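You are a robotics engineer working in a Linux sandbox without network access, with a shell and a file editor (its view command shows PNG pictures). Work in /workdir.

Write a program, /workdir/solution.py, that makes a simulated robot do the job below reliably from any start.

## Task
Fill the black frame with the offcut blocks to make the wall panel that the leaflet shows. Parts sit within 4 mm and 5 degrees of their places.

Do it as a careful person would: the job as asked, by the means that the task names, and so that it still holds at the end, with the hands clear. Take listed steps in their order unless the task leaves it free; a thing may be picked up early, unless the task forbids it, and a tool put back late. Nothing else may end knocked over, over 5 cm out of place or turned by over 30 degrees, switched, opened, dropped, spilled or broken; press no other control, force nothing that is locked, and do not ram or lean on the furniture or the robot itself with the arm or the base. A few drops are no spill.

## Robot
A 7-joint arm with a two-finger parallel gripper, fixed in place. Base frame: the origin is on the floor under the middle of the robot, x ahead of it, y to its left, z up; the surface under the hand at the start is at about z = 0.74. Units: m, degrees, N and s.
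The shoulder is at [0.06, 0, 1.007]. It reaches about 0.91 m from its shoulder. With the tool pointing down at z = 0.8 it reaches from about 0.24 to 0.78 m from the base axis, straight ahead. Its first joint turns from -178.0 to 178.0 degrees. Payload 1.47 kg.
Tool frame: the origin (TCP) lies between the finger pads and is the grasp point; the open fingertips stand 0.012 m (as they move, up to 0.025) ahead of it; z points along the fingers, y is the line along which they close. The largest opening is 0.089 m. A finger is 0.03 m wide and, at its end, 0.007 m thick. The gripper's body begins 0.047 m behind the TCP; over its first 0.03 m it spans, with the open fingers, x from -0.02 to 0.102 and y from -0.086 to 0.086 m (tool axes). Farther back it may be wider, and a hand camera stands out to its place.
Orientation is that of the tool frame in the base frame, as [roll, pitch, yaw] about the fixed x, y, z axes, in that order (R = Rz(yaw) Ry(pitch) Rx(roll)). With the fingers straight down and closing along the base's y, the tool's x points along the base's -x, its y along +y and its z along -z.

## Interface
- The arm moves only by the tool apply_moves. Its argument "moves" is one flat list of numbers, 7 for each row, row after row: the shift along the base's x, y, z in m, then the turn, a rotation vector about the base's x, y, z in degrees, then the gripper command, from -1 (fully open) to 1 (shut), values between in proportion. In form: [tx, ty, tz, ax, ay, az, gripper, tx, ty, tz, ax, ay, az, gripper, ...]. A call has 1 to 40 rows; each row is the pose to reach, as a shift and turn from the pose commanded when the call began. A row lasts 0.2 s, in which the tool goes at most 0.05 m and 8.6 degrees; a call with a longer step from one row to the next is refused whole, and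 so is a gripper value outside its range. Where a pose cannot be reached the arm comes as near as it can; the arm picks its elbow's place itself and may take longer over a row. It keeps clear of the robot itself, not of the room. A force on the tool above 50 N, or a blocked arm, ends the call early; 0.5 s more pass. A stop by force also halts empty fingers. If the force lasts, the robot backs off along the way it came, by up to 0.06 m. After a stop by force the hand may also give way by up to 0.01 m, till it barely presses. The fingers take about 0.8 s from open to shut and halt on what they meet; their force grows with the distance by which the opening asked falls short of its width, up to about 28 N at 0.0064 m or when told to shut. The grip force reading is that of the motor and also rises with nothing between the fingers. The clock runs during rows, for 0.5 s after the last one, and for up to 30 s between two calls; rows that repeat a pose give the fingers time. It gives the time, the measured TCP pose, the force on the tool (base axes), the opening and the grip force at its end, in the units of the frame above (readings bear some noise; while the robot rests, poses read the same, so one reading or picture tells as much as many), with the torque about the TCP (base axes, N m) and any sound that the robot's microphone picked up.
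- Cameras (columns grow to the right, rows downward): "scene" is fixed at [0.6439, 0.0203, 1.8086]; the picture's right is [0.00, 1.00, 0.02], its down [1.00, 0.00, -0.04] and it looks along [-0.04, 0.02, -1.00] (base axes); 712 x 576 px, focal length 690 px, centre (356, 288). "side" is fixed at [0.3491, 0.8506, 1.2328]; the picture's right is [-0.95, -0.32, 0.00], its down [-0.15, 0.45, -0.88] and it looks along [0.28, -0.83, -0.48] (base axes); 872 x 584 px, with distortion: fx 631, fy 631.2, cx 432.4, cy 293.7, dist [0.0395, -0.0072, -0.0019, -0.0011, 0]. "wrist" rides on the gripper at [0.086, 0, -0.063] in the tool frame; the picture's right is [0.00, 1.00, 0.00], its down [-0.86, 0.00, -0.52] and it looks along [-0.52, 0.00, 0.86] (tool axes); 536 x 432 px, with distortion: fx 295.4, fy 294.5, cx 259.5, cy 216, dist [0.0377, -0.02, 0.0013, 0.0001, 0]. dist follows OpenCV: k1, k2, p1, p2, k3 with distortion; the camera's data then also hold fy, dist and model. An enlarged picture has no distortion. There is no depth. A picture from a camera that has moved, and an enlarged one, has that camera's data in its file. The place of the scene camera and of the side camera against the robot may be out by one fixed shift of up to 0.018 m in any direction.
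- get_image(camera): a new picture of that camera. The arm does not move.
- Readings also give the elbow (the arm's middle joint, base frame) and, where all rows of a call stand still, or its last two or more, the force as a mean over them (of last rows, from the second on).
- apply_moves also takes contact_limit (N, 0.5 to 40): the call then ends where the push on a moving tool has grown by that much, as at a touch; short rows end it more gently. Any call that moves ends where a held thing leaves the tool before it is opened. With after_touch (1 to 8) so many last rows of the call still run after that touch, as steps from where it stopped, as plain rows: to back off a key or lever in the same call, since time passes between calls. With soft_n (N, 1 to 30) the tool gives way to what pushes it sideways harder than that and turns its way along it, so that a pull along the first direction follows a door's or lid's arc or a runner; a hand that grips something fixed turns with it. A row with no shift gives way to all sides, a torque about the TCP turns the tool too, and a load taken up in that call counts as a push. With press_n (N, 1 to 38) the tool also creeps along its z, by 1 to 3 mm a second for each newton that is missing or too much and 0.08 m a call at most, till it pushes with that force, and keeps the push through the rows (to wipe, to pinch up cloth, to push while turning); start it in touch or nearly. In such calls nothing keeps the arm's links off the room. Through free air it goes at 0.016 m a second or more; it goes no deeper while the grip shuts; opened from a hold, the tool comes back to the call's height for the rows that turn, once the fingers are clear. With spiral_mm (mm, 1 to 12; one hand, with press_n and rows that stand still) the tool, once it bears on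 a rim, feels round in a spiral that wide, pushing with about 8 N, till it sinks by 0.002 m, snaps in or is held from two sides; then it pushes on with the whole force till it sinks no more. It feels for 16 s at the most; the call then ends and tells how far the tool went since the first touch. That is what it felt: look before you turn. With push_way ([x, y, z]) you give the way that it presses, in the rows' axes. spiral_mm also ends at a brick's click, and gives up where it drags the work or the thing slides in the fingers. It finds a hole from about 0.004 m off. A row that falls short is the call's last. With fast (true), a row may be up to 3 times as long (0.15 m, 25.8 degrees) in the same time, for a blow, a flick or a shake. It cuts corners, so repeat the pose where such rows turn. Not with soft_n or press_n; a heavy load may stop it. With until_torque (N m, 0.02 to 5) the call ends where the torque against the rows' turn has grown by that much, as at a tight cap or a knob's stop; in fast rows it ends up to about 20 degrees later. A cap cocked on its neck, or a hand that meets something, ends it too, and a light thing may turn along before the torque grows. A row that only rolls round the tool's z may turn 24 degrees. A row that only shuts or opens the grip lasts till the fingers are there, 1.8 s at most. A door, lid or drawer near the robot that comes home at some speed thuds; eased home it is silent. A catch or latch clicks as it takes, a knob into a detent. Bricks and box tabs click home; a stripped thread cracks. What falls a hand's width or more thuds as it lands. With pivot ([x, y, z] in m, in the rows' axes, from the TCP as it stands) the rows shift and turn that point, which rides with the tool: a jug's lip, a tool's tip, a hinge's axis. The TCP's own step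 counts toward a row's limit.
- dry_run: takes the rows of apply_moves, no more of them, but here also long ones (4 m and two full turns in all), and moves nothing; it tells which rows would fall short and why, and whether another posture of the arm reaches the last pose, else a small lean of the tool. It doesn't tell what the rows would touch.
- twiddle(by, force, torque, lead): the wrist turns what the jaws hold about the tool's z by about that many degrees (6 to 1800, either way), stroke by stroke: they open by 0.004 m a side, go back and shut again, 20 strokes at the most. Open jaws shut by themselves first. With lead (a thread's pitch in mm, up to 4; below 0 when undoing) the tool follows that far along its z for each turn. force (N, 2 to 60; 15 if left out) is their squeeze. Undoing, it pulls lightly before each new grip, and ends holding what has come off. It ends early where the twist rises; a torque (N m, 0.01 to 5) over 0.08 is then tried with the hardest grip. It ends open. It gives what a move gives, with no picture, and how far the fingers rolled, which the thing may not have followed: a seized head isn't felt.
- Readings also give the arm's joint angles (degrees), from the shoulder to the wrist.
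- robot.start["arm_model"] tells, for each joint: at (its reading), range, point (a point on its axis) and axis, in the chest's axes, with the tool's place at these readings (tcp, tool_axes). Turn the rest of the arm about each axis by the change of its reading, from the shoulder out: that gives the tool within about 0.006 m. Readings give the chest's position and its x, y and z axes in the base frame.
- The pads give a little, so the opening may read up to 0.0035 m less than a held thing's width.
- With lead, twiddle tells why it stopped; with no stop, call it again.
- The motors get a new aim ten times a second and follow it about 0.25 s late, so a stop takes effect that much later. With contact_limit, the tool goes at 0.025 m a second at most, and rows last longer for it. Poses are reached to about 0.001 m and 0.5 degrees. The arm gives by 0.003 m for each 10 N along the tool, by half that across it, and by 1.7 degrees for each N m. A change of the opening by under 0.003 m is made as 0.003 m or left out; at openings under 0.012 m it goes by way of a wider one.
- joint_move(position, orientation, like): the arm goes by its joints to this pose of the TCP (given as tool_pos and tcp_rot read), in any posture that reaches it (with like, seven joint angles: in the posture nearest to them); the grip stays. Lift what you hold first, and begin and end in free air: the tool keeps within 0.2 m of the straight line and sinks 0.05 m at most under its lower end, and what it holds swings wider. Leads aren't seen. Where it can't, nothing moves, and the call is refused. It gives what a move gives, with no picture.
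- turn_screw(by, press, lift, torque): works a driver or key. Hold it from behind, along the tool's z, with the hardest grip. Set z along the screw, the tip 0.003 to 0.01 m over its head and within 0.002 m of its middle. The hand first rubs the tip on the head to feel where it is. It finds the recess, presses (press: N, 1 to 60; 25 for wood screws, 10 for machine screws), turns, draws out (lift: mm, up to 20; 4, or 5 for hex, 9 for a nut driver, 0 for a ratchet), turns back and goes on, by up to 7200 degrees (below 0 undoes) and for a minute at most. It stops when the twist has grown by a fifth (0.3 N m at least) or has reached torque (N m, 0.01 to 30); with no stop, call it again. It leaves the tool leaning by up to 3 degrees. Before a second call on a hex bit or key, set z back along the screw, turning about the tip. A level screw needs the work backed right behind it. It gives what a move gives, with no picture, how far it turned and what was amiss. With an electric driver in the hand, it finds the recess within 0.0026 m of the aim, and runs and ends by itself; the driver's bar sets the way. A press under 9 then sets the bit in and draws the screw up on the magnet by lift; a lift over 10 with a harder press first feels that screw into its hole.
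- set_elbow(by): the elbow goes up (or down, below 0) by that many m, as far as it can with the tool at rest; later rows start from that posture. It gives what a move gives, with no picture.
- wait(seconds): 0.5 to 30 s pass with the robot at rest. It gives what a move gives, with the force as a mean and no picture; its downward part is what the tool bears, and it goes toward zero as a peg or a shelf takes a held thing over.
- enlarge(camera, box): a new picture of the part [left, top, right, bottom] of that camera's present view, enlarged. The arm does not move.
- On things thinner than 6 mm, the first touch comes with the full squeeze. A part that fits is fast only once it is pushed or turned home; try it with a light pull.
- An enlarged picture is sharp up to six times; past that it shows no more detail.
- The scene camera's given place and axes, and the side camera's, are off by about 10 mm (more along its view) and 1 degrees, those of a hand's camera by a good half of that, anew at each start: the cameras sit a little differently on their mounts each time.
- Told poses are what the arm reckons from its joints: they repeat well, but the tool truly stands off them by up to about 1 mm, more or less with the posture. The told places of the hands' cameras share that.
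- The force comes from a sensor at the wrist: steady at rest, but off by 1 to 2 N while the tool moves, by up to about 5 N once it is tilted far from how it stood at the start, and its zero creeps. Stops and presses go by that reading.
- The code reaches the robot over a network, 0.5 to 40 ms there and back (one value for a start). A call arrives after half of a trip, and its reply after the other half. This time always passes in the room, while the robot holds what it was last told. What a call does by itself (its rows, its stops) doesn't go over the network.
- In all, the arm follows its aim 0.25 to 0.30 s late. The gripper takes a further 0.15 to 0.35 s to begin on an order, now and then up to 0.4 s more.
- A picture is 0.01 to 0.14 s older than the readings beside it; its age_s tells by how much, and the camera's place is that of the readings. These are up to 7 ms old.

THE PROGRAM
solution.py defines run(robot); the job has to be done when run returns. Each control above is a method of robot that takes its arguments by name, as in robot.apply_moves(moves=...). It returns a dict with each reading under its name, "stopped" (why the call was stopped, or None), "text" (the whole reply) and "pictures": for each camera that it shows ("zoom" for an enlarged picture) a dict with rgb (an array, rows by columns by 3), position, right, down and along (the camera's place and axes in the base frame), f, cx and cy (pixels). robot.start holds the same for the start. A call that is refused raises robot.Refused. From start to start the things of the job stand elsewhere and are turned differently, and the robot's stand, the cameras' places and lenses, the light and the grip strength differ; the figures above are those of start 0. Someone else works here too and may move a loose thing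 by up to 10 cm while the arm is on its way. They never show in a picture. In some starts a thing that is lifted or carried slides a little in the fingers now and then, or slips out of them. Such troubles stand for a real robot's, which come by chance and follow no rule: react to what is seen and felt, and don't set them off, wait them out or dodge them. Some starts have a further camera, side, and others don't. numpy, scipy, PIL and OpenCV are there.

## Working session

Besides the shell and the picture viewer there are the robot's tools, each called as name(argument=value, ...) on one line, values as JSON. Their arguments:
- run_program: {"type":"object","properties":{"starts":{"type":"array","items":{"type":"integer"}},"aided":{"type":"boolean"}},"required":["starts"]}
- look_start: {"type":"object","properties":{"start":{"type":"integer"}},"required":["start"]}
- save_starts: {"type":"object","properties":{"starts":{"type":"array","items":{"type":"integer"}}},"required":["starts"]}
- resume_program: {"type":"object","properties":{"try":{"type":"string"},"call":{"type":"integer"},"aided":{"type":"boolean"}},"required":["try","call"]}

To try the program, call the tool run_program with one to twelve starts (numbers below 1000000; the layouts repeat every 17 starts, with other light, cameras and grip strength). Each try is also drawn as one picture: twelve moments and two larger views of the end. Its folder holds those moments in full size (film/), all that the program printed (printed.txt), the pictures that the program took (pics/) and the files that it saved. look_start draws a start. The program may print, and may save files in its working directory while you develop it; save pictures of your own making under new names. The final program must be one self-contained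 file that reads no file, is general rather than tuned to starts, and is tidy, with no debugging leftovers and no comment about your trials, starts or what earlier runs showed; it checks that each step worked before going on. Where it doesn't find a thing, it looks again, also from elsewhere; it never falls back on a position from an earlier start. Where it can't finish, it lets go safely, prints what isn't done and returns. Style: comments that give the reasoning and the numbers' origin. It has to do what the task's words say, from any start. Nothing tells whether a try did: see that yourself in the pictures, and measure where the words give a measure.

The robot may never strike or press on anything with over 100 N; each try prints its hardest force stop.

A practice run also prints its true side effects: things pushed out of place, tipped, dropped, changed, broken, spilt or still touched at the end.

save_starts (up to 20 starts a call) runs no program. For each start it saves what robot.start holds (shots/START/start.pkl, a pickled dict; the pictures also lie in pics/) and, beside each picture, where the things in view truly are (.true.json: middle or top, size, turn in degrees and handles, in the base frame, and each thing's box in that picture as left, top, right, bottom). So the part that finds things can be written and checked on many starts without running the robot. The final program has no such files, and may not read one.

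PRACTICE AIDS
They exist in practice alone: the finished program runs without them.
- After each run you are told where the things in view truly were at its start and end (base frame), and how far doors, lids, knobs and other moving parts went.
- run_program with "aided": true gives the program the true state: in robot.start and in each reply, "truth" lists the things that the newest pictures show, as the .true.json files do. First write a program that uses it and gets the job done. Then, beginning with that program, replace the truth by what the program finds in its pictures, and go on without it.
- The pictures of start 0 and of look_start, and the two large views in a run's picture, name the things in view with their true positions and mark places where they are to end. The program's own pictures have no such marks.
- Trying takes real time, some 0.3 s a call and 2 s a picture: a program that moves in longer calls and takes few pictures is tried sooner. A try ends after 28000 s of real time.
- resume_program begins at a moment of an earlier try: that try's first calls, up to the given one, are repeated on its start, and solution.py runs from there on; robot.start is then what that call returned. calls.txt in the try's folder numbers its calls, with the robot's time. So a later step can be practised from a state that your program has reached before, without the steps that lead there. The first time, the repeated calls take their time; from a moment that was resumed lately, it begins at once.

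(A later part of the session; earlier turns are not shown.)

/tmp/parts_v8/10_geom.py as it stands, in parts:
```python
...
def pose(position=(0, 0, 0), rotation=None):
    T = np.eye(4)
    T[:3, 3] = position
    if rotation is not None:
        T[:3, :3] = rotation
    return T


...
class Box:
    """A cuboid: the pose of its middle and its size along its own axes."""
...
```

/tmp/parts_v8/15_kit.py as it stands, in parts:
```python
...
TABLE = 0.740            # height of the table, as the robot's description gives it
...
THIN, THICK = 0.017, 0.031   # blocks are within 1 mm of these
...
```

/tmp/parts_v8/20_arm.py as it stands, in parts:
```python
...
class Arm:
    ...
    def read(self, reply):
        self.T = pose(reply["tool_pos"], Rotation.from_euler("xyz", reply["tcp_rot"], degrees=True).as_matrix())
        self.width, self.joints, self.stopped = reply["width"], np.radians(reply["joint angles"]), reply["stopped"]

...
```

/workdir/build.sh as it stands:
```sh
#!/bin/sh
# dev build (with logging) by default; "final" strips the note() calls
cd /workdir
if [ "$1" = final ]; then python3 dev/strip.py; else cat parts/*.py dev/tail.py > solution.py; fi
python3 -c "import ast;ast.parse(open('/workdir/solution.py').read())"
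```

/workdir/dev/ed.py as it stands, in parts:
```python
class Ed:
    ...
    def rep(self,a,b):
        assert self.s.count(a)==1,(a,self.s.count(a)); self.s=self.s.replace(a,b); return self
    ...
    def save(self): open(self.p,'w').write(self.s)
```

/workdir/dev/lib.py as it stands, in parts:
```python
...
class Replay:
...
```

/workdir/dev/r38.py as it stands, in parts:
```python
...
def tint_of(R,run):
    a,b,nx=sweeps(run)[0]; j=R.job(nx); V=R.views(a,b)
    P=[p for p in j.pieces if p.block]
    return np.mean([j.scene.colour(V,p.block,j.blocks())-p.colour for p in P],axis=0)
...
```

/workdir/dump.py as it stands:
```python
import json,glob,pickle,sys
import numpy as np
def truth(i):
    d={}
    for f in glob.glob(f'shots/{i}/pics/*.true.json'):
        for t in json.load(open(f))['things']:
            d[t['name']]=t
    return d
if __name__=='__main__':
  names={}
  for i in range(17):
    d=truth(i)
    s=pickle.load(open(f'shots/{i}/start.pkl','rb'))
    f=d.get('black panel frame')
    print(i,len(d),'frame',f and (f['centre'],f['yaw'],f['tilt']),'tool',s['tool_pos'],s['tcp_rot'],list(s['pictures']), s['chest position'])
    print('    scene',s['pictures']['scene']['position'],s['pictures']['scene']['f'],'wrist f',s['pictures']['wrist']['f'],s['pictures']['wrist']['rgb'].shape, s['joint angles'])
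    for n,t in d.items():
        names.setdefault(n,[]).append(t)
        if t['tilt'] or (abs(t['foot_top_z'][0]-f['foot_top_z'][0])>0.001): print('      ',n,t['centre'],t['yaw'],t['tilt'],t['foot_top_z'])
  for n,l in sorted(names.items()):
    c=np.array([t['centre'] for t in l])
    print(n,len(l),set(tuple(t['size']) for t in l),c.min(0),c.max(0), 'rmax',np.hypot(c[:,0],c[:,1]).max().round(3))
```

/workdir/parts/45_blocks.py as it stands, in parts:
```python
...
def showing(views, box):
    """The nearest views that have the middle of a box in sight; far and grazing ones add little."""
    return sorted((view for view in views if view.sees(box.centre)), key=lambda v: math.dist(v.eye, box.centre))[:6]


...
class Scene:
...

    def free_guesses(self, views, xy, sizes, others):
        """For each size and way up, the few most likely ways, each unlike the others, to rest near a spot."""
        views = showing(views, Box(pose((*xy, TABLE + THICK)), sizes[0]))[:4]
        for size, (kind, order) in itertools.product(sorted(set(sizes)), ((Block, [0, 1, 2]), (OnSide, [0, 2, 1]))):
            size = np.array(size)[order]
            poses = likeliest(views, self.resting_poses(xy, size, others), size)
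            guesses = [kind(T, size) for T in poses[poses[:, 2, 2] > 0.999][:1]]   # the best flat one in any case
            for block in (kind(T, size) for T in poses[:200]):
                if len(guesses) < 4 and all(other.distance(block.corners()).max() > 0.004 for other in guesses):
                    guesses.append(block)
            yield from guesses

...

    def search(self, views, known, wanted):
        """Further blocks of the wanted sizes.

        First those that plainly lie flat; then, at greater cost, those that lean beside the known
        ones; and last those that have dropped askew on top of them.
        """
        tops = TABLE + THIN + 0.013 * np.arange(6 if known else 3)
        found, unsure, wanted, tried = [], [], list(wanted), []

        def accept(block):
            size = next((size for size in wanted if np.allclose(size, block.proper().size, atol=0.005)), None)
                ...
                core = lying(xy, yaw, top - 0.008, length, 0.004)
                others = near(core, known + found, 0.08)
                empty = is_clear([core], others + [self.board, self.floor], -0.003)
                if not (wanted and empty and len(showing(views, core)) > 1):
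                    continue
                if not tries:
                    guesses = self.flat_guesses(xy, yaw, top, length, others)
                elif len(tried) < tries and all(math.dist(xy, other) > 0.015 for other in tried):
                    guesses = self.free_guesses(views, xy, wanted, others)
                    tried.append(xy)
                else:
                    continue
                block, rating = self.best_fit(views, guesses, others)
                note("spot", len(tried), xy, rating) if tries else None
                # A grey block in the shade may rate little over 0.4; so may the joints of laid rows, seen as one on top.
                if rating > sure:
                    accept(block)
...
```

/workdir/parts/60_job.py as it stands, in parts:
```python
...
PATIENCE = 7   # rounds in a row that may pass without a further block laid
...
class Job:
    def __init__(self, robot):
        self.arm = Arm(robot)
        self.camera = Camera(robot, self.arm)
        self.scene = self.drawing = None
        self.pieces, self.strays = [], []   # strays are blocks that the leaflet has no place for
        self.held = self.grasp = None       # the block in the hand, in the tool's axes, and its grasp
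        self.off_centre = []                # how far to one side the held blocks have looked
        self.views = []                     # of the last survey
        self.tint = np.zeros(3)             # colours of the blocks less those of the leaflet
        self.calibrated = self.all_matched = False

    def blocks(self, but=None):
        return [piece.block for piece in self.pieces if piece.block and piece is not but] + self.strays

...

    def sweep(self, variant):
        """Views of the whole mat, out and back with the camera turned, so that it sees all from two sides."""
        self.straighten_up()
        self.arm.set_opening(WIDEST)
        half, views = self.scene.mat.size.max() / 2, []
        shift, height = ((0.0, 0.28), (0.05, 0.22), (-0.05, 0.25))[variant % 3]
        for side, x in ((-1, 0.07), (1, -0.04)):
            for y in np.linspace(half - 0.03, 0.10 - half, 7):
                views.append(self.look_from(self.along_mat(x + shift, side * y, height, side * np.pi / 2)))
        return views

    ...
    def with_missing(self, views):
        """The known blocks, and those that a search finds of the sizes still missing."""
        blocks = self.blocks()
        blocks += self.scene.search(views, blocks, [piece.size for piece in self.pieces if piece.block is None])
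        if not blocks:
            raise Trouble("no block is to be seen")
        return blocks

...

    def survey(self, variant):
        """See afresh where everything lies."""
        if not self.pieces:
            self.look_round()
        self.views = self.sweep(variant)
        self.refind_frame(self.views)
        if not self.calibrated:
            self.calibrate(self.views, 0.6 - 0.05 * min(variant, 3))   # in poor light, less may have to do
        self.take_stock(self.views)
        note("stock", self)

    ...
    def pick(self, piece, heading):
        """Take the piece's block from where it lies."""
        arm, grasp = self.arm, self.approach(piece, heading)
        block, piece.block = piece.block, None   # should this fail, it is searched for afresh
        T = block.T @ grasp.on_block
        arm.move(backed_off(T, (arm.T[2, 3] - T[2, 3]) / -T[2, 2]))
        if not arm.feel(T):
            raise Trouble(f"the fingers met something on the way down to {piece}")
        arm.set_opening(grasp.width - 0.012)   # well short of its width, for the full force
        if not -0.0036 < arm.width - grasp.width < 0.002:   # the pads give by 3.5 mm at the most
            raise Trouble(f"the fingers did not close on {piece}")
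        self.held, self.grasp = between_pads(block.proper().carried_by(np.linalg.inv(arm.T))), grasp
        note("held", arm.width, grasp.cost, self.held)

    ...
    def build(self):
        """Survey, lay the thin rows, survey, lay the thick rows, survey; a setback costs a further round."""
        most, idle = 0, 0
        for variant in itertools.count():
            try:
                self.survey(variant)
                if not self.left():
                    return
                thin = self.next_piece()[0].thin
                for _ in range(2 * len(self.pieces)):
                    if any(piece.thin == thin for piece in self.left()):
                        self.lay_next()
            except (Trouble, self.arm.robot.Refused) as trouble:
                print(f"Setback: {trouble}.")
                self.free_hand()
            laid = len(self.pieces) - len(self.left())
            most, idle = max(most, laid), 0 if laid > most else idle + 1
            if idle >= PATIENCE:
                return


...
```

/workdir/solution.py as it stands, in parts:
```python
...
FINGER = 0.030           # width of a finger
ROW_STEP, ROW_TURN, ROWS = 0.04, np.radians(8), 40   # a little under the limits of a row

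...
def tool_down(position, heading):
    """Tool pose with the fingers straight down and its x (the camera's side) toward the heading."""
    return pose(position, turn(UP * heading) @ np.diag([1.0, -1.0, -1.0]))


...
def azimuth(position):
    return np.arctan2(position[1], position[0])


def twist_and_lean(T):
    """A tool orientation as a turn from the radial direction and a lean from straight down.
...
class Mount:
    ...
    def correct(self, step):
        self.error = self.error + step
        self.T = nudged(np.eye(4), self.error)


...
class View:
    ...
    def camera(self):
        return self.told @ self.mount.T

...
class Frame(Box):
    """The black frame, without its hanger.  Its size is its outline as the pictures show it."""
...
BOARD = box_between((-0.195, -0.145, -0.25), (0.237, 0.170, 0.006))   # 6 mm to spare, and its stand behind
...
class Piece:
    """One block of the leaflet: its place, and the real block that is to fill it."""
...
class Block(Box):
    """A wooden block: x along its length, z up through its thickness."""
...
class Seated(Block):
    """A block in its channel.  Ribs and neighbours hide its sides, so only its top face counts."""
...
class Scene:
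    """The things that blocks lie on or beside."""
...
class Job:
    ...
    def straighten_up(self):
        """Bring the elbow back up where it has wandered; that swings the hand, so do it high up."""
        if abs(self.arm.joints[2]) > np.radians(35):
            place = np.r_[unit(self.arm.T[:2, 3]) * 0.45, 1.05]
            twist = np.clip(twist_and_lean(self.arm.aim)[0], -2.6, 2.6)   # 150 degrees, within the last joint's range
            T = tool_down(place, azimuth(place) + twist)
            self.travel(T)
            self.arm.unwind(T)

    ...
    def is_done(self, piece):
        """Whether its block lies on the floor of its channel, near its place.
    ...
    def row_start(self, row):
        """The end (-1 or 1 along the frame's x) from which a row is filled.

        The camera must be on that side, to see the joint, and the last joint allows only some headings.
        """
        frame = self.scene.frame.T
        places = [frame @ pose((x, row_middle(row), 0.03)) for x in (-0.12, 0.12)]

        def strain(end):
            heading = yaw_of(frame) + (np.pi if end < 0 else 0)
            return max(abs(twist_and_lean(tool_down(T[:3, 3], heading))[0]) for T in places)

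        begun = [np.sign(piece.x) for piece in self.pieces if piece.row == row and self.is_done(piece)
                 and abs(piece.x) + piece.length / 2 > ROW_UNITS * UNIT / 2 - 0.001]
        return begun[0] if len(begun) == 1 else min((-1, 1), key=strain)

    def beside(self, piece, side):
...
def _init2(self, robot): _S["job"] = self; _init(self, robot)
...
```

```bash
cd /workdir && grep -h " held " runs/0{18,19,20,21,22}_*/log.txt | awk '{print $5}' | sort | uniq -c; sed -n 1,30p dev/r9.py; cat dev/ed.py; cat dev/strip.py
```

```text
      2 0.032
    488 0.036
      3 0.037
      1 0.038
      9 0.048
      5 0.072
     17 stopped
     16 the
exec(open('dev/lib.py').read())
np.set_printoptions(precision=2)
def sweeps(run):
    log=open('runs/'+run+'/log.txt').read(); idx=[int(m) for m in re.findall(r' v(\d+) +stock ',log)]
    return [(i-(4 if k==0 else 0)-13,i-(4 if k==0 else 0)+1,i+1) for k,i in enumerate(idx)]
if __name__=='__main__':
  for run in sys.argv[1:]:
    R=Replay('runs/'+run); S=sweeps(run); pres=[];abse=[];dev=[];col=[]
    for a,b,nx in [S[0],S[1],S[len(S)//2],S[-1]]:
        V=R.views(a,b); j=R.job(min(nx,R.n-1)); F=j.scene.frame
        done=[p for p in j.pieces if j.is_done(p)]
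        for p in done: p.block=Seated(p.block.T,p.block.size)
        for p in j.pieces:
            o=j.blocks(but=p)
            if p in done:
                q,r=p.block.refit(V,o,COARSE[2:]); pres.append(r); dev.append(np.r_[to_local(p.block.T,q.centre)[:2]*1e3,np.degrees(yaw_of(q.T)-yaw_of(p.block.T))])
                if not p.thin or len(done)<19: pass
            elif a>10:
                g=lying(to_world(F.T,(p.x,p.y,0))[:2],yaw_of(F.T),top_of(j.scene.floor),p.length,THIN if p.thin else THICK,Seated); abse.append(g.refit(V,o,COARSE[2:])[1])
        if all(p.block for p in j.pieces):
            C=np.array([j.scene.colour(V,p.block,j.blocks()) for p in j.pieces]); P=np.array([p.colour for p in j.pieces]); D=np.linalg.norm((C-C.mean(0)+P.mean(0))[None]-P[:,None],axis=2)
            same=np.array([[p.length==q.length and p.thin==q.thin and p is not q for q in j.pieces] for p in j.pieces])
            col.append('%.2f/%.2f'%(np.diag(D).max(),min((D[i,k]**2+D[k,i]**2-D[i,i]**2-D[k,k]**2)**.5 for i,k in np.argwhere(same))))
    print(run,'present',np.sort(pres)[:5],np.median(pres).round(2),'absent',np.sort(abse)[::-1][:5],'dev max',np.abs(dev).max(0),'colour worst/swap margin',col)
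class Ed:
    def __init__(self,name):
        import glob; self.p=glob.glob('/workdir/parts/'+name+'*')[0]; self.s=open(self.p).read()
    def rep(self,a,b):
        assert self.s.count(a)==1,(a,self.s.count(a)); self.s=self.s.replace(a,b); return self
    def between(self,a,b,new):
        i=self.s.index(a); j=self.s.index(b,i) if b else len(self.s); self.s=self.s[:i]+new+self.s[j:]; return self
    def save(self): open(self.p,'w').write(self.s)
"""Final build: the parts without the dev-only note() statements."""
import ast,glob
src=''.join(open(f).read() for f in sorted(glob.glob('/workdir/parts/*.py')))
drop=set()
for n in ast.walk(ast.parse(src)):
    if isinstance(n,ast.Expr):
        v=n.value.body if isinstance(n.value,ast.IfExp) else n.value
        if isinstance(v,ast.Call) and getattr(v.func,'id','')=='note': drop|=set(range(n.lineno,n.end_lineno+1))
out=''.join(l for i,l in enumerate(src.splitlines(True),1) if i not in drop)
assert 'note(' not in out
open('/workdir/solution.py','w').write(out)
```

```bash
cd /workdir && cat > /tmp/e.py <<'EOF'
exec(open('dev/ed.py').read())
e=Ed('45_blocks')
e.rep('''    def free_guesses(self, views, xy, sizes, others):
        """For each size and way up, the few most likely ways, each unlike the others, to rest near a spot."""
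        views = showing(views, Box(pose((*xy, TABLE + THICK)), sizes[0]))[:4]
        for size, (kind, order) in itertools.product(sorted(set(sizes)), ((Block, [0, 1, 2]), (OnSide, [0, 2, 1]))):
            size = np.array(size)[order]
''','''    def free_guesses(self, views, xy, sizes, kinds, others):
        """For each size and way up, the few most likely ways, each unlike the others, to rest near a spot."""
        views = showing(views, Box(pose((*xy, TABLE + THICK)), sizes[0]))[:4]
        for size, kind in itertools.product(sorted(set(sizes)), kinds):
            size = np.array(size)[[0, 2, 1] if kind is OnSide else [0, 1, 2]]
''')
e.rep('''    def search(self, views, known, wanted):
        """Further blocks of the wanted sizes.
''','''    def search(self, views, known, wanted, kinds):
        """Further blocks of the wanted sizes; the kinds tell which way up they may lie.
''')
e.rep("guesses = self.free_guesses(views, xy, wanted, others)","guesses = self.free_guesses(views, xy, wanted, kinds, others)")
e.save()
e=Ed('60_job')
e.rep('''        self.views = []                     # of the last survey
''','''        self.round, self.views = 0, []      # surveys begun before this one, and its views
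''')
e.rep('''    def sweep(self, variant):''','''    def sweep(self):''')
e.rep("[variant % 3]","[self.round % 3]")
e.rep('''        blocks = self.blocks()
        blocks += self.scene.search(views, blocks, [piece.size for piece in self.pieces if piece.block is None])
''','''        blocks, wanted = self.blocks(), [piece.size for piece in self.pieces if piece.block is None]
        # A thick block looks much the same on its side, where it lies only after a mishap.
        blocks += self.scene.search(views, blocks, wanted, (Block, OnSide) if self.round else (Block,))
''')
e.rep("    def survey(self, variant):","    def survey(self):")
e.rep("self.views = self.sweep(variant)","self.views = self.sweep()")
e.rep("min(variant, 3)","min(self.round, 3)")
e.rep('''        most, idle = 0, 0
        for variant in itertools.count():
            try:
                self.survey(variant)
''','''        most, idle = 0, 0
        while idle < PATIENCE:
            try:
                self.survey()
''')
e.rep('''            if idle >= PATIENCE:
                return
''','''            self.round += 1
''')
e.rep('''        if not -0.0036 < arm.width - grasp.width < 0.002:   # the pads give by 3.5 mm at the most
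''','''        if abs(arm.width - grasp.width) > 0.003:   # a thick block that lies the other way up is 4 to 6 mm off
''')
e.save()
EOF
python3 /tmp/e.py && ./build.sh && grep -n "def job" -A22 dev/lib.py; grep -n "variant" parts/*.py
```

```text
32:    def job(self,i):
33-        st=self.d['views'][i]['state']; j=Job.__new__(Job); j.pieces=self.pieces; j.strays=[]; j.tint=np.zeros(3); j.all_matched=False; j.held=st['held'] and Held(*st['held'])
34-        j.scene=Scene(Box(*st['mat']),Frame(*st['frame']),Box(st['board'],BOARD.size))
35-        for p,b in zip(j.pieces,st['blocks']): p.block=b and Block(*b)
36-        return j
37-def crop(v,b,others=(),reach=.0015,half=66,scale=3):
38-    c=v.project(b.centre); M=np.float32([[scale,0,(half-c[0])*scale],[0,scale,(half-c[1])*scale]])
39-    im=cv2.warpAffine(v.rgb[:,:,::-1],M,(int(2*half*scale),)*2,flags=cv2.INTER_CUBIC)
40-    im=(255*(im/255.)**.7).astype(np.uint8)
41-    e=b.edges([v],reach,others)[0]
42-    for p,q,k,h in zip(v.project(e.points),v.project(e.points+e.normals*e.offset[:,None]),e.prior,e.hits(.0008)):
43-        if k==1:
44-            cv2.circle(im,tuple(((p-c+half)*scale).astype(int)),2,(0,255,0) if h>.6 else (0,0,255),-1)
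45-            cv2.line(im,tuple(((p-c+half)*scale).astype(int)),tuple(((q-c+half)*scale).astype(int)),(255,0,255))
46-    if hasattr(b,'rating'): cv2.putText(im,'%.2f'%b.rating([v],others),(5,20),0,.7,(0,255,255),2)
47-    return im
48-def overlay(v,things,others=(),reach=.0015,scale=2,gamma=.6):
49-    im=cv2.resize(v.rgb[:,:,::-1].copy(),None,fx=scale,fy=scale,interpolation=cv2.INTER_CUBIC); im=(255*(im/255.)**gamma).astype(np.uint8)
50-    for b in things:
51-        for e in b.edges([v],reach,[o for o in others if o is not b]):
52-            for p,q,k,h in zip(v.project(e.points),v.project(e.points+e.normals*e.offset[:,None]*5),e.prior,e.hits(.0008)):
53-                if k==1:
54-                    a,c=(tuple(((u+.5)*scale).astype(int)) for u in (p,q))
```

```bash
cd /workdir && sed -i 's/j.all_matched=False; j.held/j.all_matched=False; j.round=int(i>60); j.held/' dev/lib.py
```

```text
(no output)
```

resume_program(try="022_start108", call=806)

```text
start 108: the program crashed; ended at 1392 s after 0 calls; force stops 0; side effects: none; picture: runs/023_start108/film.png
truly, at the start (base frame, m): black panel frame middle [0.567, -0.041, 0.76], turned -169.0 degrees; long thin oak block middle [0.652, 0.218, 0.76], turned -90.0 degrees; short thin walnut block middle [0.638, 0.395, 0.761], turned 33.0 degrees; medium thin grey block middle [0.518, -0.352, 0.76], turned -91.0 degrees; medium thin red block middle [0.518, -0.246, 0.761], turned -89.0 degrees; short thick red block middle [0.652, -0.234, 0.767], turned -91.0 degrees; longest thick maple block middle [0.719, -0.27, 0.768], turned -91.0 degrees; medium thick walnut block middle [0.585, -0.352, 0.767], turned -91.0 degrees; short thick cherry block middle [0.803, 0.294, 0.756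], turned 67.0 degrees; longest thin grey block middle [0.451, -0.352, 0.76], turned -92.0 degrees; medium thin cherry block middle [0.585, -0.246, 0.761], turned -91.0 degrees; long thin maple block middle [0.719, 0.3, 0.76], turned -92.0 degrees; long thick walnut block middle [0.652, -0.34, 0.768], turned -88.0 degrees; short thick maple block middle [0.518, 0.194, 0.767], turned -89.0 degrees; long thick red block middle [0.518, 0.3, 0.767], turned -88.0 degrees; short thick grey block middle [0.451, -0.234, 0.768], turned -88.0 degrees
truly, at the end (base frame, m): black panel frame middle [0.568, -0.041, 0.76], turned -169.0 degrees; long thin oak block middle [0.677, -0.089, 0.769], turned -169.0 degrees; short thin walnut block middle [0.606, -0.103, 0.77], turned 11.0 degrees; medium thin grey block middle [0.547, -0.114, 0.769], turned 11.0 degrees; medium thin red block middle [0.476, -0.128, 0.77], turned 11.0 degrees; short thick red block middle [0.692, -0.045, 0.776], turned 11.0 degrees; longest thick maple block middle [0.61, -0.061, 0.777], turned 11.0 degrees; medium thick walnut block middle [0.516, -0.079, 0.776], turned 11.0 degrees; short thick cherry block middle [0.457, -0.09, 0.777], turned 11.0 degrees; longest thin grey block middle [0.65, -0.013, 0.769], turned 11.0 degrees; medium thin cherry block middle [0.555, -0.03, 0.77], turned -169.0 degrees; long thin maple block middle [0.473, -0.046, 0.769], turned -169.0 degrees; long thick walnut block middle [0.654, 0.03, 0.777], turned 11.0 degrees; short thick maple block middle [0.583, 0.015, 0.776], turned -169.0 degrees; long thick red block middle [0.512, 0.002, 0.776], turned -169.0 degrees; short thick grey block middle [0.462, 0.103, 0.77], turned 0.0 degrees
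last):
  File "solution.py", line 1887, in run
    _run(robot)
    ~~~~^^^^^^^
  File "solution.py", line 1830, in run
    job = Job(robot)
  File "solution.py", line 1869, in _init2
    def _init2(self, robot): _S["job"] = self; _init(self, robot)
                                               ~~~~~^^^^^^^^^^^^^
  File "solution.py", line 1193, in __init__
    self.camera = Camera(robot, self.arm)
                  ~~~~~~^^^^^^^^^^^^^^^^^
  File "solution.py", line 379, in __init__
    picture = robot.start["pictures"]["wrist"]
              ~~~~~~~~~~~~~~~~~~~~~~~^^^^^^^^^
KeyError: 'wrist'

Traceback (most recent call last):
  File "solution.py", line 1891, in run
    note("end", sum(j.is_done(p) for p in j.pieces))
                                          ^^^^^^^^
AttributeError: 'Job' object has no attribute 'pieces'
```

```bash
cd /workdir && cat > /tmp/e.py <<'EOF'
exec(open('dev/ed.py').read())
Ed('30_view').rep('''picture = robot.start["pictures"]["wrist"]''','''picture = robot.get_image(camera="wrist")["pictures"]["wrist"]''').save()
EOF
python3 /tmp/e.py && ./build.sh
```

```text
(no output)
```

resume_program(try="022_start108", call=806)

```text
start 108: the program ran to its end; ended at 2691 s after 699 calls; force stops 0; side effects: none; picture: runs/024_start108/film.png
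truly, at the start (base frame, m): black panel frame middle [0.567, -0.041, 0.76], turned -169.0 degrees; long thin oak block middle [0.652, 0.218, 0.76], turned -90.0 degrees; short thin walnut block middle [0.638, 0.395, 0.761], turned 33.0 degrees; medium thin grey block middle [0.518, -0.352, 0.76], turned -91.0 degrees; medium thin red block middle [0.518, -0.246, 0.761], turned -89.0 degrees; short thick red block middle [0.652, -0.234, 0.767], turned -91.0 degrees; longest thick maple block middle [0.719, -0.27, 0.768], turned -91.0 degrees; medium thick walnut block middle [0.585, -0.352, 0.767], turned -91.0 degrees; short thick cherry block middle [0.803, 0.294, 0.756], turned 67.0 degrees; longest thin grey block middle [0.451, -0.352, 0.76], turned -92.0 degrees; medium thin cherry block middle [0.585, -0.246, 0.761], turned -91.0 degrees; long thin maple block middle [0.719, 0.3, 0.76], turned -92.0 degrees; long thick walnut block middle [0.652, -0.34, 0.768], turned -88.0 degrees; short thick maple block middle [0.518, 0.194, 0.767], turned -89.0 degrees; long thick red block middle [0.518, 0.3, 0.767], turned -88.0 degrees; short thick grey block middle [0.451, -0.234, 0.768], turned -88.0 degrees
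truly, at the end (base frame, m): black panel frame middle [0.568, -0.041, 0.76], turned -169.0 degrees; long thin oak block middle [0.677, -0.089, 0.769], turned -169.0 degrees; short thin walnut block middle [0.606, -0.103, 0.77], turned 11.0 degrees; medium thin grey block middle [0.547, -0.114, 0.769], turned 11.0 degrees; medium thin red block middle [0.476, -0.128, 0.77], turned 11.0 degrees; short thick red block middle [0.648, -0.258, 0.767], turned 53.0 degrees; longest thick maple block middle [0.609, -0.061, 0.777], turned 11.0 degrees; medium thick walnut block middle [0.515, -0.079, 0.776], turned 11.0 degrees; short thick cherry block middle [0.456, -0.091, 0.777], turned 11.0 degrees; longest thin grey block middle [0.65, -0.013, 0.769], turned 11.0 degrees; medium thin cherry block middle [0.555, -0.03, 0.77], turned -169.0 degrees; long thin maple block middle [0.473, -0.046, 0.769], turned -169.0 degrees; long thick walnut block middle [0.654, 0.03, 0.777], turned 11.0 degrees; short thick maple block middle [0.583, 0.015, 0.776], turned -169.0 degrees; long thick red block middle [0.512, 0.002, 0.776], turned -169.0 degrees; short thick grey block middle [0.462, 0.103, 0.77], turned 0.0 degrees
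Setback: the views do not agree on the frame and its hanger.
Setback: the views do not agree on the frame and its hanger.
Setback: the views do not agree on the frame and its hanger.
Setback: the thin 120 mm block of row 3, 0 mm from the left is no longer where it was.
Setback: the thin 48 mm block of row 5, 168 mm from the left is no longer where it was.
Setback: there is no free place on the mat.
Setback: there is no free way for the hand.
Setback: there is no free way for the hand.
Setback: there is no free way for the hand.
Setback: there is no free way for the hand.
Setback: there is no free way for the hand.
Setback: there is no free way for the hand.
Setback: there is no free way for the hand.
Setback: there is no free way for the hand.
Not done: the thick 48 mm block of row 2, 0 mm from the left.
Not done: the thick 48 mm block of row 4, 240 mm from the left.
```

```bash
cd /workdir; grep -v -E " (spot|known|candidate) " runs/024_start108/log.txt | cut -c1-260 | head -90
```

```text
   68  1480 v25  calibrated -0.68 0.53
   68  1480 v25  TROUBLE the views do not agree on the frame and its hanger
  142  1578 v51  calibrated -0.55 0.54
  142  1578 v51  TROUBLE the views do not agree on the frame and its hanger
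  213  1677 v77  calibrated 0.15 0.52
  213  1677 v77  TROUBLE the views do not agree on the frame and its hanger
  287  1776 v103 calibrated -0.31 0.52
 1400  1776 v103 colours [0.05 0.2  0.12 0.32 0.15 0.18 0.09 0.15 0.38 0.19]
 1400  1776 v103 stock mount [-5.44  0.11  2.63 -2.7   0.71 -6.38] frame [580.15 -23.28 760.  ] -168.38 [312.67 220.67  16.  ] missing ['the thin 72 mm block of row 1, 144 mm from the left', 'the thick 48 mm block of row 2, 0 mm from the left', 'the thick 120 
 1400  1776 v103 lay the thin 120 mm block of row 3, 0 mm from the left -1
 1418  1810 v104 look 0.44 d [0.12 0.4  0.52] [-2.49  0.69 -0.14] t17.3
 1418  1810 v104 TROUBLE the thin 120 mm block of row 3, 0 mm from the left is no longer where it was
 2377  1851 v118 colours [0.07 0.38 0.05 0.09 0.15 0.09 0.01 0.07 0.13 0.23]
 2377  1851 v118 stock mount [-5.44  0.11  2.63 -2.7   0.71 -6.38] frame [558.33 -30.26 760.  ] -168.44 [312.67 220.67  16.  ] missing ['the thin 72 mm block of row 1, 216 mm from the left', 'the thick 48 mm block of row 2, 0 mm from the left', 'the thick 72 m
 2377  1851 v118 lay the thin 48 mm block of row 5, 168 mm from the left -1
 2394  1886 v119 look 0.19 d [-0.87 -0.2  -0.11] [-0.49 -0.26 -2.32] t16.7
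 2394  1886 v119 TROUBLE the thin 48 mm block of row 5, 168 mm from the left is no longer where it was
 2722  1927 v133 colours [0.11 0.22 0.05 0.01 0.07 0.09 0.07 0.04 0.04 0.08 0.04 0.07 0.02 0.05 0.09 0.09 0.04]
 2722  1927 v133 stock mount [-5.44  0.11  2.63 -2.7   0.71 -6.38] frame [567.11 -27.87 760.  ] -168.34 [312.67 220.67  16.  ] missing ['the thick 48 mm block of row 2, 0 mm from the left', 'the thin 120 mm block of row 3, 0 mm from the left'] strays [] leanin
 2722  1927 v133 lay the thin 48 mm block of row 1, 96 mm from the left -1
 2738  1961 v134 look 0.54 d [ 0.27  0.42 -0.52] [-3.34  0.94  0.39] t17.1
 2742  1967 v134 held 0.036 0.000 [ 0.13 -0.   24.22]
 2745  1969 v135 in hand 0.49 -1.32 d [ 7.06  1.32 -0.47] [ 0.   -0.17  0.  ] t17.1
 2745  1969 v135 frame 0.72 [0.98 0.36 3.21] d [-0.05 -2.2  -0.3 ] [-0.    0.   -0.01] t16.0
 2745  1969 v135 neighbour 0.67 d [-1.53 -0.23 -0.  ] [ 0.   -0.   -0.06] t16.0
 2747  1970 v136 in hand 0.64 -2.25 d [-6.    0.93  1.54] [0.   0.08 0.  ] t17.1
 2750  1972 v137 in hand 0.65 -2.16 d [-1.13  0.37 -0.02] [ 0.   -0.01  0.  ] t17.1
 2754  1976 v137 aside 17.89 0.10 [ 600.96 -175.13  760.56]
 2757  1978 v138 in hand 0.65 -2.31 d [ 0.31  0.15 -0.05] [0.   0.05 0.  ] t17.1
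 2761  1982 v138 aside 13.13 0.22 [ 600.96 -250.13  760.56]
 2764  1984 v139 in hand 0.65 -2.23 d [-0.16  0.03 -0.15] [0.   0.07 0.  ] t17.1
 2769  1988 v139 aside 12.56 0.36 [ 600.96 -325.13  760.56]
 2772  1989 v140 in hand 0.66 -2.18 d [-0.33 -0.05  0.61] [ 0.   -0.02  0.  ] t17.1
 2776  1993 v140 aside 12.86 0.40 [ 600.96 -400.13  760.56]
 2779  1995 v141 in hand 0.68 -2.28 d [ 0.41  0.07 -0.02] [ 0.   -0.05  0.  ] t17.1
 2783  1999 v141 aside 12.83 0.20 [ 525.96 -415.13  760.56]
 2783  1999 v141 TROUBLE there is no free place on the mat
 2788  2002 v142 in hand 0.67 -1.99 d [-0.34 -0.24  0.16] [ 0.   -0.07  0.  ] t17.1
 2790  2003 v143 in hand 0.68 -2.35 d [ 0.14  0.14 -0.41] [ 0.   -0.04  0.  ] t17.1
 2795  2007 v143 aside 12.37 0.32 [ 525.96 -415.13  760.56]
 2798  2009 v144 in hand 0.68 -2.33 d [-0.34  0.1   0.52] [0.  0.1 0. ] t17.1
 2802  2013 v144 aside 12.44 0.22 [ 600.96 -400.13  760.56]
 2805  2015 v145 in hand 0.66 -2.32 d [-0.07  0.08 -0.18] [ 0.   -0.12  0.  ] t17.1
 2810  2019 v145 aside 12.87 0.20 [ 585.96 -325.13  760.56]
 2813  2021 v146 in hand 0.66 -1.98 d [ 0.07 -0.28  0.16] [0.   0.05 0.  ] t17.1
 2817  2026 v146 aside 12.65 0.10 [ 660.96 -310.13  760.56]
 2820  2028 v147 in hand 0.68 -2.11 d [-0.02 -0.13 -0.03] [ 0.   -0.04  0.  ] t17.1
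 2825  2032 v147 aside 12.71 0.10 [ 645.96 -235.13  760.56]
 2825  2032 v147 TROUBLE there is no free place on the mat
 2873  2070 v161 colours [0.11 0.05 0.05 0.02 0.07 0.07 0.07 0.09 0.17 0.04 0.04 0.11 0.05 0.07 0.03 0.05 0.11 0.09 0.05]
 2873  2070 v161 stock mount [-5.44  0.11  2.63 -2.7   0.71 -6.38] frame [567.54 -27.97 760.  ] -168.43 [312.67 220.67  16.  ] missing [] strays [] leaning [] nnnnKKKKnnnKKKKnnnn
 2873  2070 v161 lay the thick 48 mm block of row 2, 0 mm from the left 1.00
 2888  2098 v162 look 0.86 d [ 1.42  1.88 -0.2 ] [ 0.   -0.    0.75] t30.1
 2893  2104 v162 held 0.036 0.000 [ 0.22 -0.   30.07]
 2893  2104 v162 TROUBLE there is no free way for the hand
 2897  2107 v163 in hand 0.83 -1.04 d [-1.25  1.04 -1.31] [ 0.   -0.43  0.  ] t30.1
 2899  2108 v164 in hand 0.88 -1.45 d [ 0.37 -0.76  0.36] [ 0.   -0.14 -0.  ] t30.1
 2904  2114 v164 aside -1.07 0.50 [ 645.96 -235.13  767.03]
 2954  2157 v178 colours [0.04 0.02 0.02 0.01 0.07 0.03 0.02 0.04 0.06 0.04 0.02 0.05 0.02 0.02 0.02 0.03 0.06 0.05 0.02]
 2954  2157 v178 stock mount [-5.44  0.11  2.63 -2.7   0.71 -6.38] frame [567.79 -28.32 760.  ] -168.42 [312.67 220.67  16.  ] missing [] strays [] leaning [] nnnnKKKKnnnKKKKnnnn
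 2954  2157 v178 lay the thick 48 mm block of row 2, 0 mm from the left 1.00
 2969  2185 v179 look 0.83 d [-0.61 -1.42 -0.09] [-0.    0.   -0.13] t30.0
 2973  2190 v179 held 0.036 0.000 [ 0.02 -0.   29.4 ]
 2973  2190 v179 TROUBLE there is no free way for the hand
 2977  2193 v180 in hand 0.82 -1.21 d [-0.12 -1.21 -1.62] [-0.    0.39  0.  ] t30.0
 2979  2195 v181 in hand 0.88 -1.29 d [-0.29  0.88  0.34] [ 0.    0.21 -0.  ] t30.0
 2985  2200 v181 aside -1.02 0.50 [ 645.96 -235.13  767.  ]
 3033  2240 v195 colours [0.05 0.03 0.02 0.01 0.07 0.03 0.04 0.04 0.09 0.02 0.02 0.04 0.02 0.04 0.01 0.03 0.05 0.05 0.03]
 3033  2240 v195 stock mount [-5.44  0.11  2.63 -2.7   0.71 -6.38] frame [566.89 -27.74 760.  ] -168.31 [312.67 220.67  16.  ] missing [] strays [] leaning [] nnnnKKKKnnnKKKKnnnn
 3033  2240 v195 lay the thick 48 mm block of row 2, 0 mm from the left 1.00
 3047  2268 v196 look 0.85 d [ 1.01  2.1  -0.  ] [ 0.   -0.    1.12] t30.0
 3051  2274 v196 held 0.036 0.000 [ 0.13  0.   29.4 ]
 3052  2274 v196 TROUBLE there is no free way for the hand
 3056  2277 v197 in hand 0.84 -1.12 d [-0.84  1.12 -1.27] [ 0.   -0.32  0.  ] t30.0
 3058  2278 v198 in hand 0.89 -1.63 d [ 0.88 -0.51  0.63] [ 0.   -0.08  0.  ] t30.0
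 3064  2283 v198 aside -0.33 0.20 [ 645.96 -235.13  767.  ]
 3110  2323 v212 colours [0.05 0.03 0.02 0.01 0.07 0.03 0.04 0.04 0.09 0.02 0.02 0.05 0.02 0.04 0.01 0.03 0.06 0.05 0.02]
 3110  2323 v212 stock mount [-5.44  0.11  2.63 -2.7   0.71 -6.38] frame [567.22 -28.02 760.  ] -168.40 [312.67 220.67  16.  ] missing [] strays [] leaning [] nnnnKKKKnnnKKKKnnnn
 3110  2323 v212 lay the thick 48 mm block of row 2, 0 mm from the left 1.00
 3126  2351 v213 look 0.85 d [-1.03 -1.97 -0.17] [-0.    0.    0.14] t30.0
 3131  2356 v213 held 0.036 0.000 [ 0.17 -0.   29.7 ]
 3131  2356 v213 TROUBLE there is no free way for the hand
 3136  2359 v214 in hand 0.80 -1.17 d [ 0.65 -1.17 -1.5 ] [-0.    0.26  0.  ] t30.0
 3137  2361 v215 in hand 0.87 -1.55 d [0.01 0.5  0.25] [0.   0.29 0.  ] t30.0
 3144  2366 v215 aside -1.27 0.50 [ 645.96 -235.13  767.  ]
 3195  2410 v229 colours [0.04 0.03 0.02 0.01 0.08 0.03 0.02 0.04 0.07 0.03 0.01 0.05 0.02 0.04 0.02 0.03 0.06 0.05 0.03]
 3195  2410 v229 stock mount [-5.44  0.11  2.63 -2.7   0.71 -6.38] frame [567.84 -28.31 760.  ] -168.42 [312.67 220.67  16.  ] missing [] strays [] leaning [] nnnnKKKKnnnKKKKnnnn
 3195  2410 v229 lay the thick 48 mm block of row 2, 0 mm from the left 1.00
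 3209  2439 v230 look 0.86 d [-1.07 -1.74 -0.05] [-0.    0.    0.12] t30.0
 3213  2444 v230 held 0.036 0.000 [ 0.04  0.   29.9 ]
```

View /workdir/runs/024_start108/film.png

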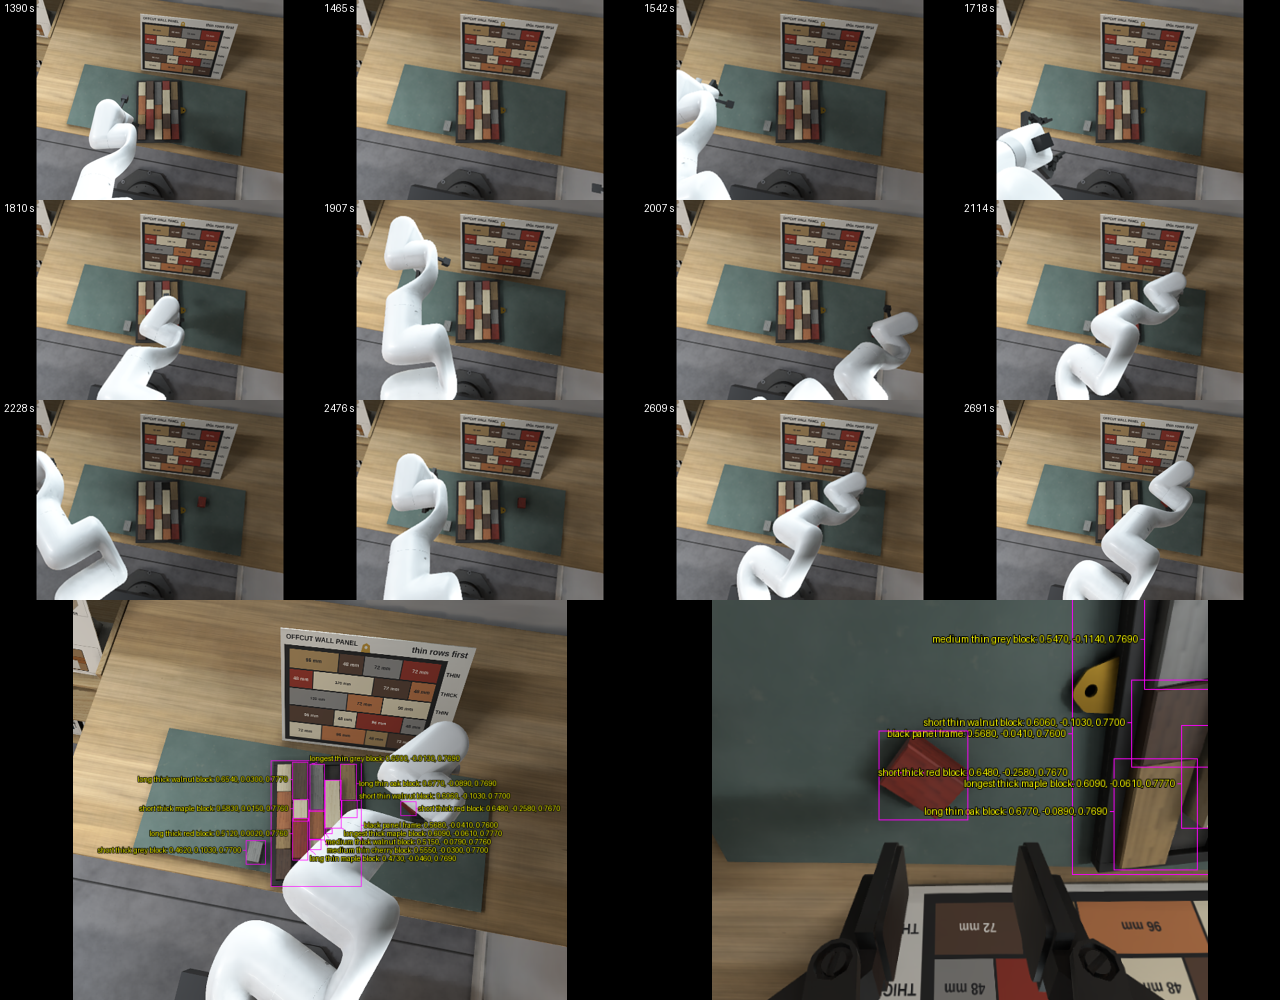

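```bash
cd /workdir && cat > /tmp/e.py <<'EOF'
exec(open('dev/ed.py').read())
e=Ed('60_job')
e.rep('''        The camera must be on that side, to see the joint, and the last joint allows only some headings.
        """''','''        The camera must be on that side, to see the joint, and the last joint allows only some headings.
        Where it allows both, a row that is begun goes on from the same end.
        """''')
e.rep('''        return begun[0] if len(begun) == 1 else min((-1, 1), key=strain)
''','''        return min((-1, 1), key=lambda end: (strain(end) > TWIST, end not in begun, strain(end)))
''')
e.rep('''            twist = np.clip(twist_and_lean(self.arm.aim)[0], -2.6, 2.6)   # 150 degrees, within the last joint's range
            T = tool_down(place, azimuth(place) + twist)
''','''            T = tool_down(place, azimuth(place) + np.clip(twist_and_lean(self.arm.aim)[0], -TWIST, TWIST))
''')
e.save()
e=Ed('20_arm')
e.rep('''ROW_STEP, ROW_TURN''','''TWIST = np.radians(150)  # a turn of the hand that the last joint allows with room to spare
ROW_STEP, ROW_TURN''')
e.save()
EOF
python3 /tmp/e.py && ./build.sh && cat > dev/mkresume.py <<'EOF'
# dev: append the job state of RUN at view K to solution.py, for resume_program.   RUN K
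exec(open('dev/r38.py').read().split("if __name__=='__main__'")[0])
import base64
run,k=sys.argv[1],int(sys.argv[2]); R=Replay('runs/'+run); tint=tint_of(R,run); st=R.d['views'][k]['state']
def plain(x):
    if isinstance(x,np.ndarray): return x.tolist()
    if isinstance(x,(list,tuple)): return [plain(y) for y in x]
    if isinstance(x,dict): return {a:plain(b) for a,b in x.items()}
    if isinstance(x,np.generic): return x.item()
    return x
blob=plain(dict(st=st,tint=tint,mount=R.d['mount'],pieces=R.d['pieces']))
open('solution.py','a').write('''
_B=%r
def _init3(self, robot):
    _init2(self, robot); st=_B["st"]; A=np.array
    self.pieces=[Piece(r,f,u,t,A(c)) for r,f,u,t,c in _B["pieces"]]
    self.scene=Scene(Box(A(st["mat"][0]),st["mat"][1]),Frame(A(st["frame"][0]),st["frame"][1]),Box(A(st["board"]),BOARD.size))
    self.camera.mount.correct(A(_B["mount"])); self.tint=A(_B["tint"]); self.calibrated=self.all_matched=True; self.round=1
    for p,b in zip(self.pieces,st["blocks"]):
        p.block=b and Block(A(b[0]),b[1]); p.was_laid=bool(self.is_done(p))
        if p.was_laid: p.block=Seated(p.block.T,p.block.size)
Job.__init__=_init3
''' % (blob,))
EOF
python3 dev/mkresume.py 022_start108 263 && python3 -c "import ast;ast.parse(open('/workdir/solution.py').read())"; sed -n 455,466p runs/022_start108/log.txt | cut -c1-170
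```

```text
 1826  1368 v259 neighbour 0.65 d [-0.04  0.02  0.02] [-0.   -0.   -0.03] t30.4
 1829  1370 v259 blocked 30.95 [ 0.5 -0.2 -0.3]
 1829  1370 v259 again 
 1831  1372 v260 in hand 0.63 0.28 d [ 0.13  0.41 -0.05] [-0.    0.01 -0.  ] t31.2
 1831  1372 v260 frame 0.81 [0.74 0.58 5.41] d [0.1  0.16 0.07] [ 0. -0. -0.] t16.0
 1831  1372 v260 neighbour 0.65 d [0.04 0.04 0.02] [-0. -0. -0.] t30.5
 1834  1374 v260 blocked 31.11 [ 0.  -0.4 -0.6]
 1834  1374 v260 again 
 1834  1374 v260 TROUBLE the thick 48 mm block of row 4, 240 mm from the left does not go into its place
 1837  1377 v261 in hand 0.62 -0.084 d [-0.05  0.03  0.03] [-0.   -0.03  0.  ] t31.2
 1839  1379 v262 in hand 0.57 0.039 d [-0.31  0.16  0.06] [ 0.    0.01 -0.  ] t31.2
 1844  1384 v262 aside 1.70 [455.44 103.43 767.58]
```

resume_program(try="022_start108", call=806)

```text
start 108: the program ran to its end; ended at 1599 s after 122 calls; force stops 0; side effects: none; picture: runs/025_start108/film.png
truly, at the start (base frame, m): black panel frame middle [0.567, -0.041, 0.76], turned -169.0 degrees; long thin oak block middle [0.652, 0.218, 0.76], turned -90.0 degrees; short thin walnut block middle [0.638, 0.395, 0.761], turned 33.0 degrees; medium thin grey block middle [0.518, -0.352, 0.76], turned -91.0 degrees; medium thin red block middle [0.518, -0.246, 0.761], turned -89.0 degrees; short thick red block middle [0.652, -0.234, 0.767], turned -91.0 degrees; longest thick maple block middle [0.719, -0.27, 0.768], turned -91.0 degrees; medium thick walnut block middle [0.585, -0.352, 0.767], turned -91.0 degrees; short thick cherry block middle [0.803, 0.294, 0.756], turned 67.0 degrees; longest thin grey block middle [0.451, -0.352, 0.76], turned -92.0 degrees; medium thin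 cherry block middle [0.585, -0.246, 0.761], turned -91.0 degrees; long thin maple block middle [0.719, 0.3, 0.76], turned -92.0 degrees; long thick walnut block middle [0.652, -0.34, 0.768], turned -88.0 degrees; short thick maple block middle [0.518, 0.194, 0.767], turned -89.0 degrees; long thick red block middle [0.518, 0.3, 0.767], turned -88.0 degrees; short thick grey block middle [0.451, -0.234, 0.768], turned -88.0 degrees
truly, at the end (base frame, m): black panel frame middle [0.568, -0.041, 0.76], turned -169.0 degrees; long thin oak block middle [0.677, -0.089, 0.769], turned -169.0 degrees; short thin walnut block middle [0.606, -0.103, 0.77], turned 11.0 degrees; medium thin grey block middle [0.547, -0.114, 0.769], turned 11.0 degrees; medium thin red block middle [0.476, -0.128, 0.77], turned 11.0 degrees; short thick red block middle [0.692, -0.045, 0.776], turned 11.0 degrees; longest thick maple block middle [0.61, -0.061, 0.777], turned 11.0 degrees; medium thick walnut block middle [0.516, -0.079, 0.776], turned 11.0 degrees; short thick cherry block middle [0.457, -0.09, 0.777], turned 11.0 degrees; longest thin grey block middle [0.65, -0.013, 0.769], turned 11.0 degrees; medium thin cherry block middle [0.555, -0.03, 0.77], turned -169.0 degrees; long thin maple block middle [0.473, -0.046, 0.769], turned -169.0 degrees; long thick walnut block middle [0.654, 0.03, 0.777], turned 11.0 degrees; short thick maple block middle [0.583, 0.015, 0.776], turned -169.0 degrees; long thick red block middle [0.512, 0.002, 0.776], turned -169.0 degrees; short thick grey block middle [0.44, -0.013, 0.777], turned 11.0 degrees
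Setback: the thick 48 mm block of row 4, 240 mm from the left is no longer where it was.
```

```bash
cd /workdir; grep -v -E " (spot|candidate) " runs/025_start108/log.txt | cut -c1-230 | head -60; ./build.sh
```

```text
  128  1426 v13  colours [0.03 0.03 0.02 0.01 0.05 0.03 0.02 0.03 0.04 0.04 0.01 0.01 0.03 0.05 0.02 0.03 0.06 0.04 0.02]
  128  1426 v13  stock mount [-3.   -0.08  0.62 -3.02 -4.5   1.47] frame [567.32 -27.44 760.  ] -168.98 [312.94 220.94  16.  ] missing [] strays [] leaning [] nnnnKKKKnnnKKKKnnnn
  128  1426 v13  lay the thick 48 mm block of row 4, 240 mm from the left -1
  144  1461 v14  look 0.47 d [-0.21 -0.05  0.  ] [-0.    0.    0.34] t36.0
  144  1461 v14  TROUBLE the thick 48 mm block of row 4, 240 mm from the left is no longer where it was
  186  1500 v28  colours [0.03 0.04 0.03 0.01 0.05 0.02 0.04 0.04 0.05 0.02 0.02 0.02 0.03 0.03 0.03 0.03 0.04 0.04 0.02]
  186  1500 v28  stock mount [-3.   -0.08  0.62 -3.02 -4.5   1.47] frame [567.07 -27.5  760.  ] -168.97 [312.94 220.94  16.  ] missing [] strays [] leaning [] nnnnKKKKnnnKKKKnnnn
  186  1500 v28  lay the thick 48 mm block of row 4, 240 mm from the left -1
  197  1520 v29  look 0.50 d [ 0.27 -0.05  0.  ] [-0.    0.   -0.01] t36.0
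  201  1526 v29  held 0.032 0.90 [ 0.41  0.   31.5 ]
  203  1528 v30  in hand 0.73 -0.40 d [ 1.99  3.15 -0.4 ] [-0.   -0.   -0.16] t31.0
  206  1530 v31  in hand 0.81 -0.57 d [ 0.35  0.68 -0.17] [-0.   -0.   -0.11] t31.0
  212  1535 v31  aside 1.15 49.20 [455.44 103.43 767.5 ]
  216  1538 v31  lay the thick 48 mm block of row 4, 240 mm from the left -1
  221  1545 v32  look 0.65 d [-2.42 -2.91  0.13] [ 0.   -0.    0.62] t31.3
  225  1550 v32  held 0.036 0.000 [ 0.01  0.   28.97]
  229  1553 v33  in hand 0.81 -0.37 d [1.66 0.37 2.11] [ 0.   -0.14  0.  ] t31.3
  229  1553 v33  frame 0.80 [0.78 0.58 5.69] d [-0.02  0.01 -0.02] [-0.    0.    0.07] t16.0
  229  1553 v33  neighbour 0.65 d [-0.17  0.14  0.02] [-0.   -0.   -0.09] t30.3
  236  1558 v33  pushed 3.50 [ 0.2 -0.3 -1. ] [3.62 0.02 9.82]
  238  1560 v33  down 2.03 [ 0.  -0.1  0.2] [ 3.5  -0.01  2.22]
  242  1563 v34  frame 0.77 [0.73 0.57 5.44] d [-0.08  0.1  -0.08] [0.   0.   0.03] t16.0
  242  1563 v34  placed 0.83 [ 0.8  -0.15] 0.022
  270  1598 v48  colours [0.03 0.03 0.02 0.01 0.03 0.03 0.04 0.04 0.05 0.05 0.01 0.01 0.03 0.04 0.01 0.03 0.06 0.04 0.03]
  270  1598 v48  stock mount [-3.   -0.08  0.62 -3.02 -4.5   1.47] frame [567.26 -27.57 760.  ] -168.92 [312.94 220.94  16.  ] missing [] strays [] leaning [] nnnnKKKKnnnKKKKnnnn
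  270  1598 v48  end 19
```

```bash
cd /workdir; grep -H " look " runs/0{14,15,16,17,18,19,20,21,22}_*/log.txt | awk '$5<0.6' | sed 's#runs/##;s#/log.txt:##' | cut -c1-130; grep -h " look " runs/0{18,19,20,21,22}_*/log.txt | wc -l
```

```text
534
```

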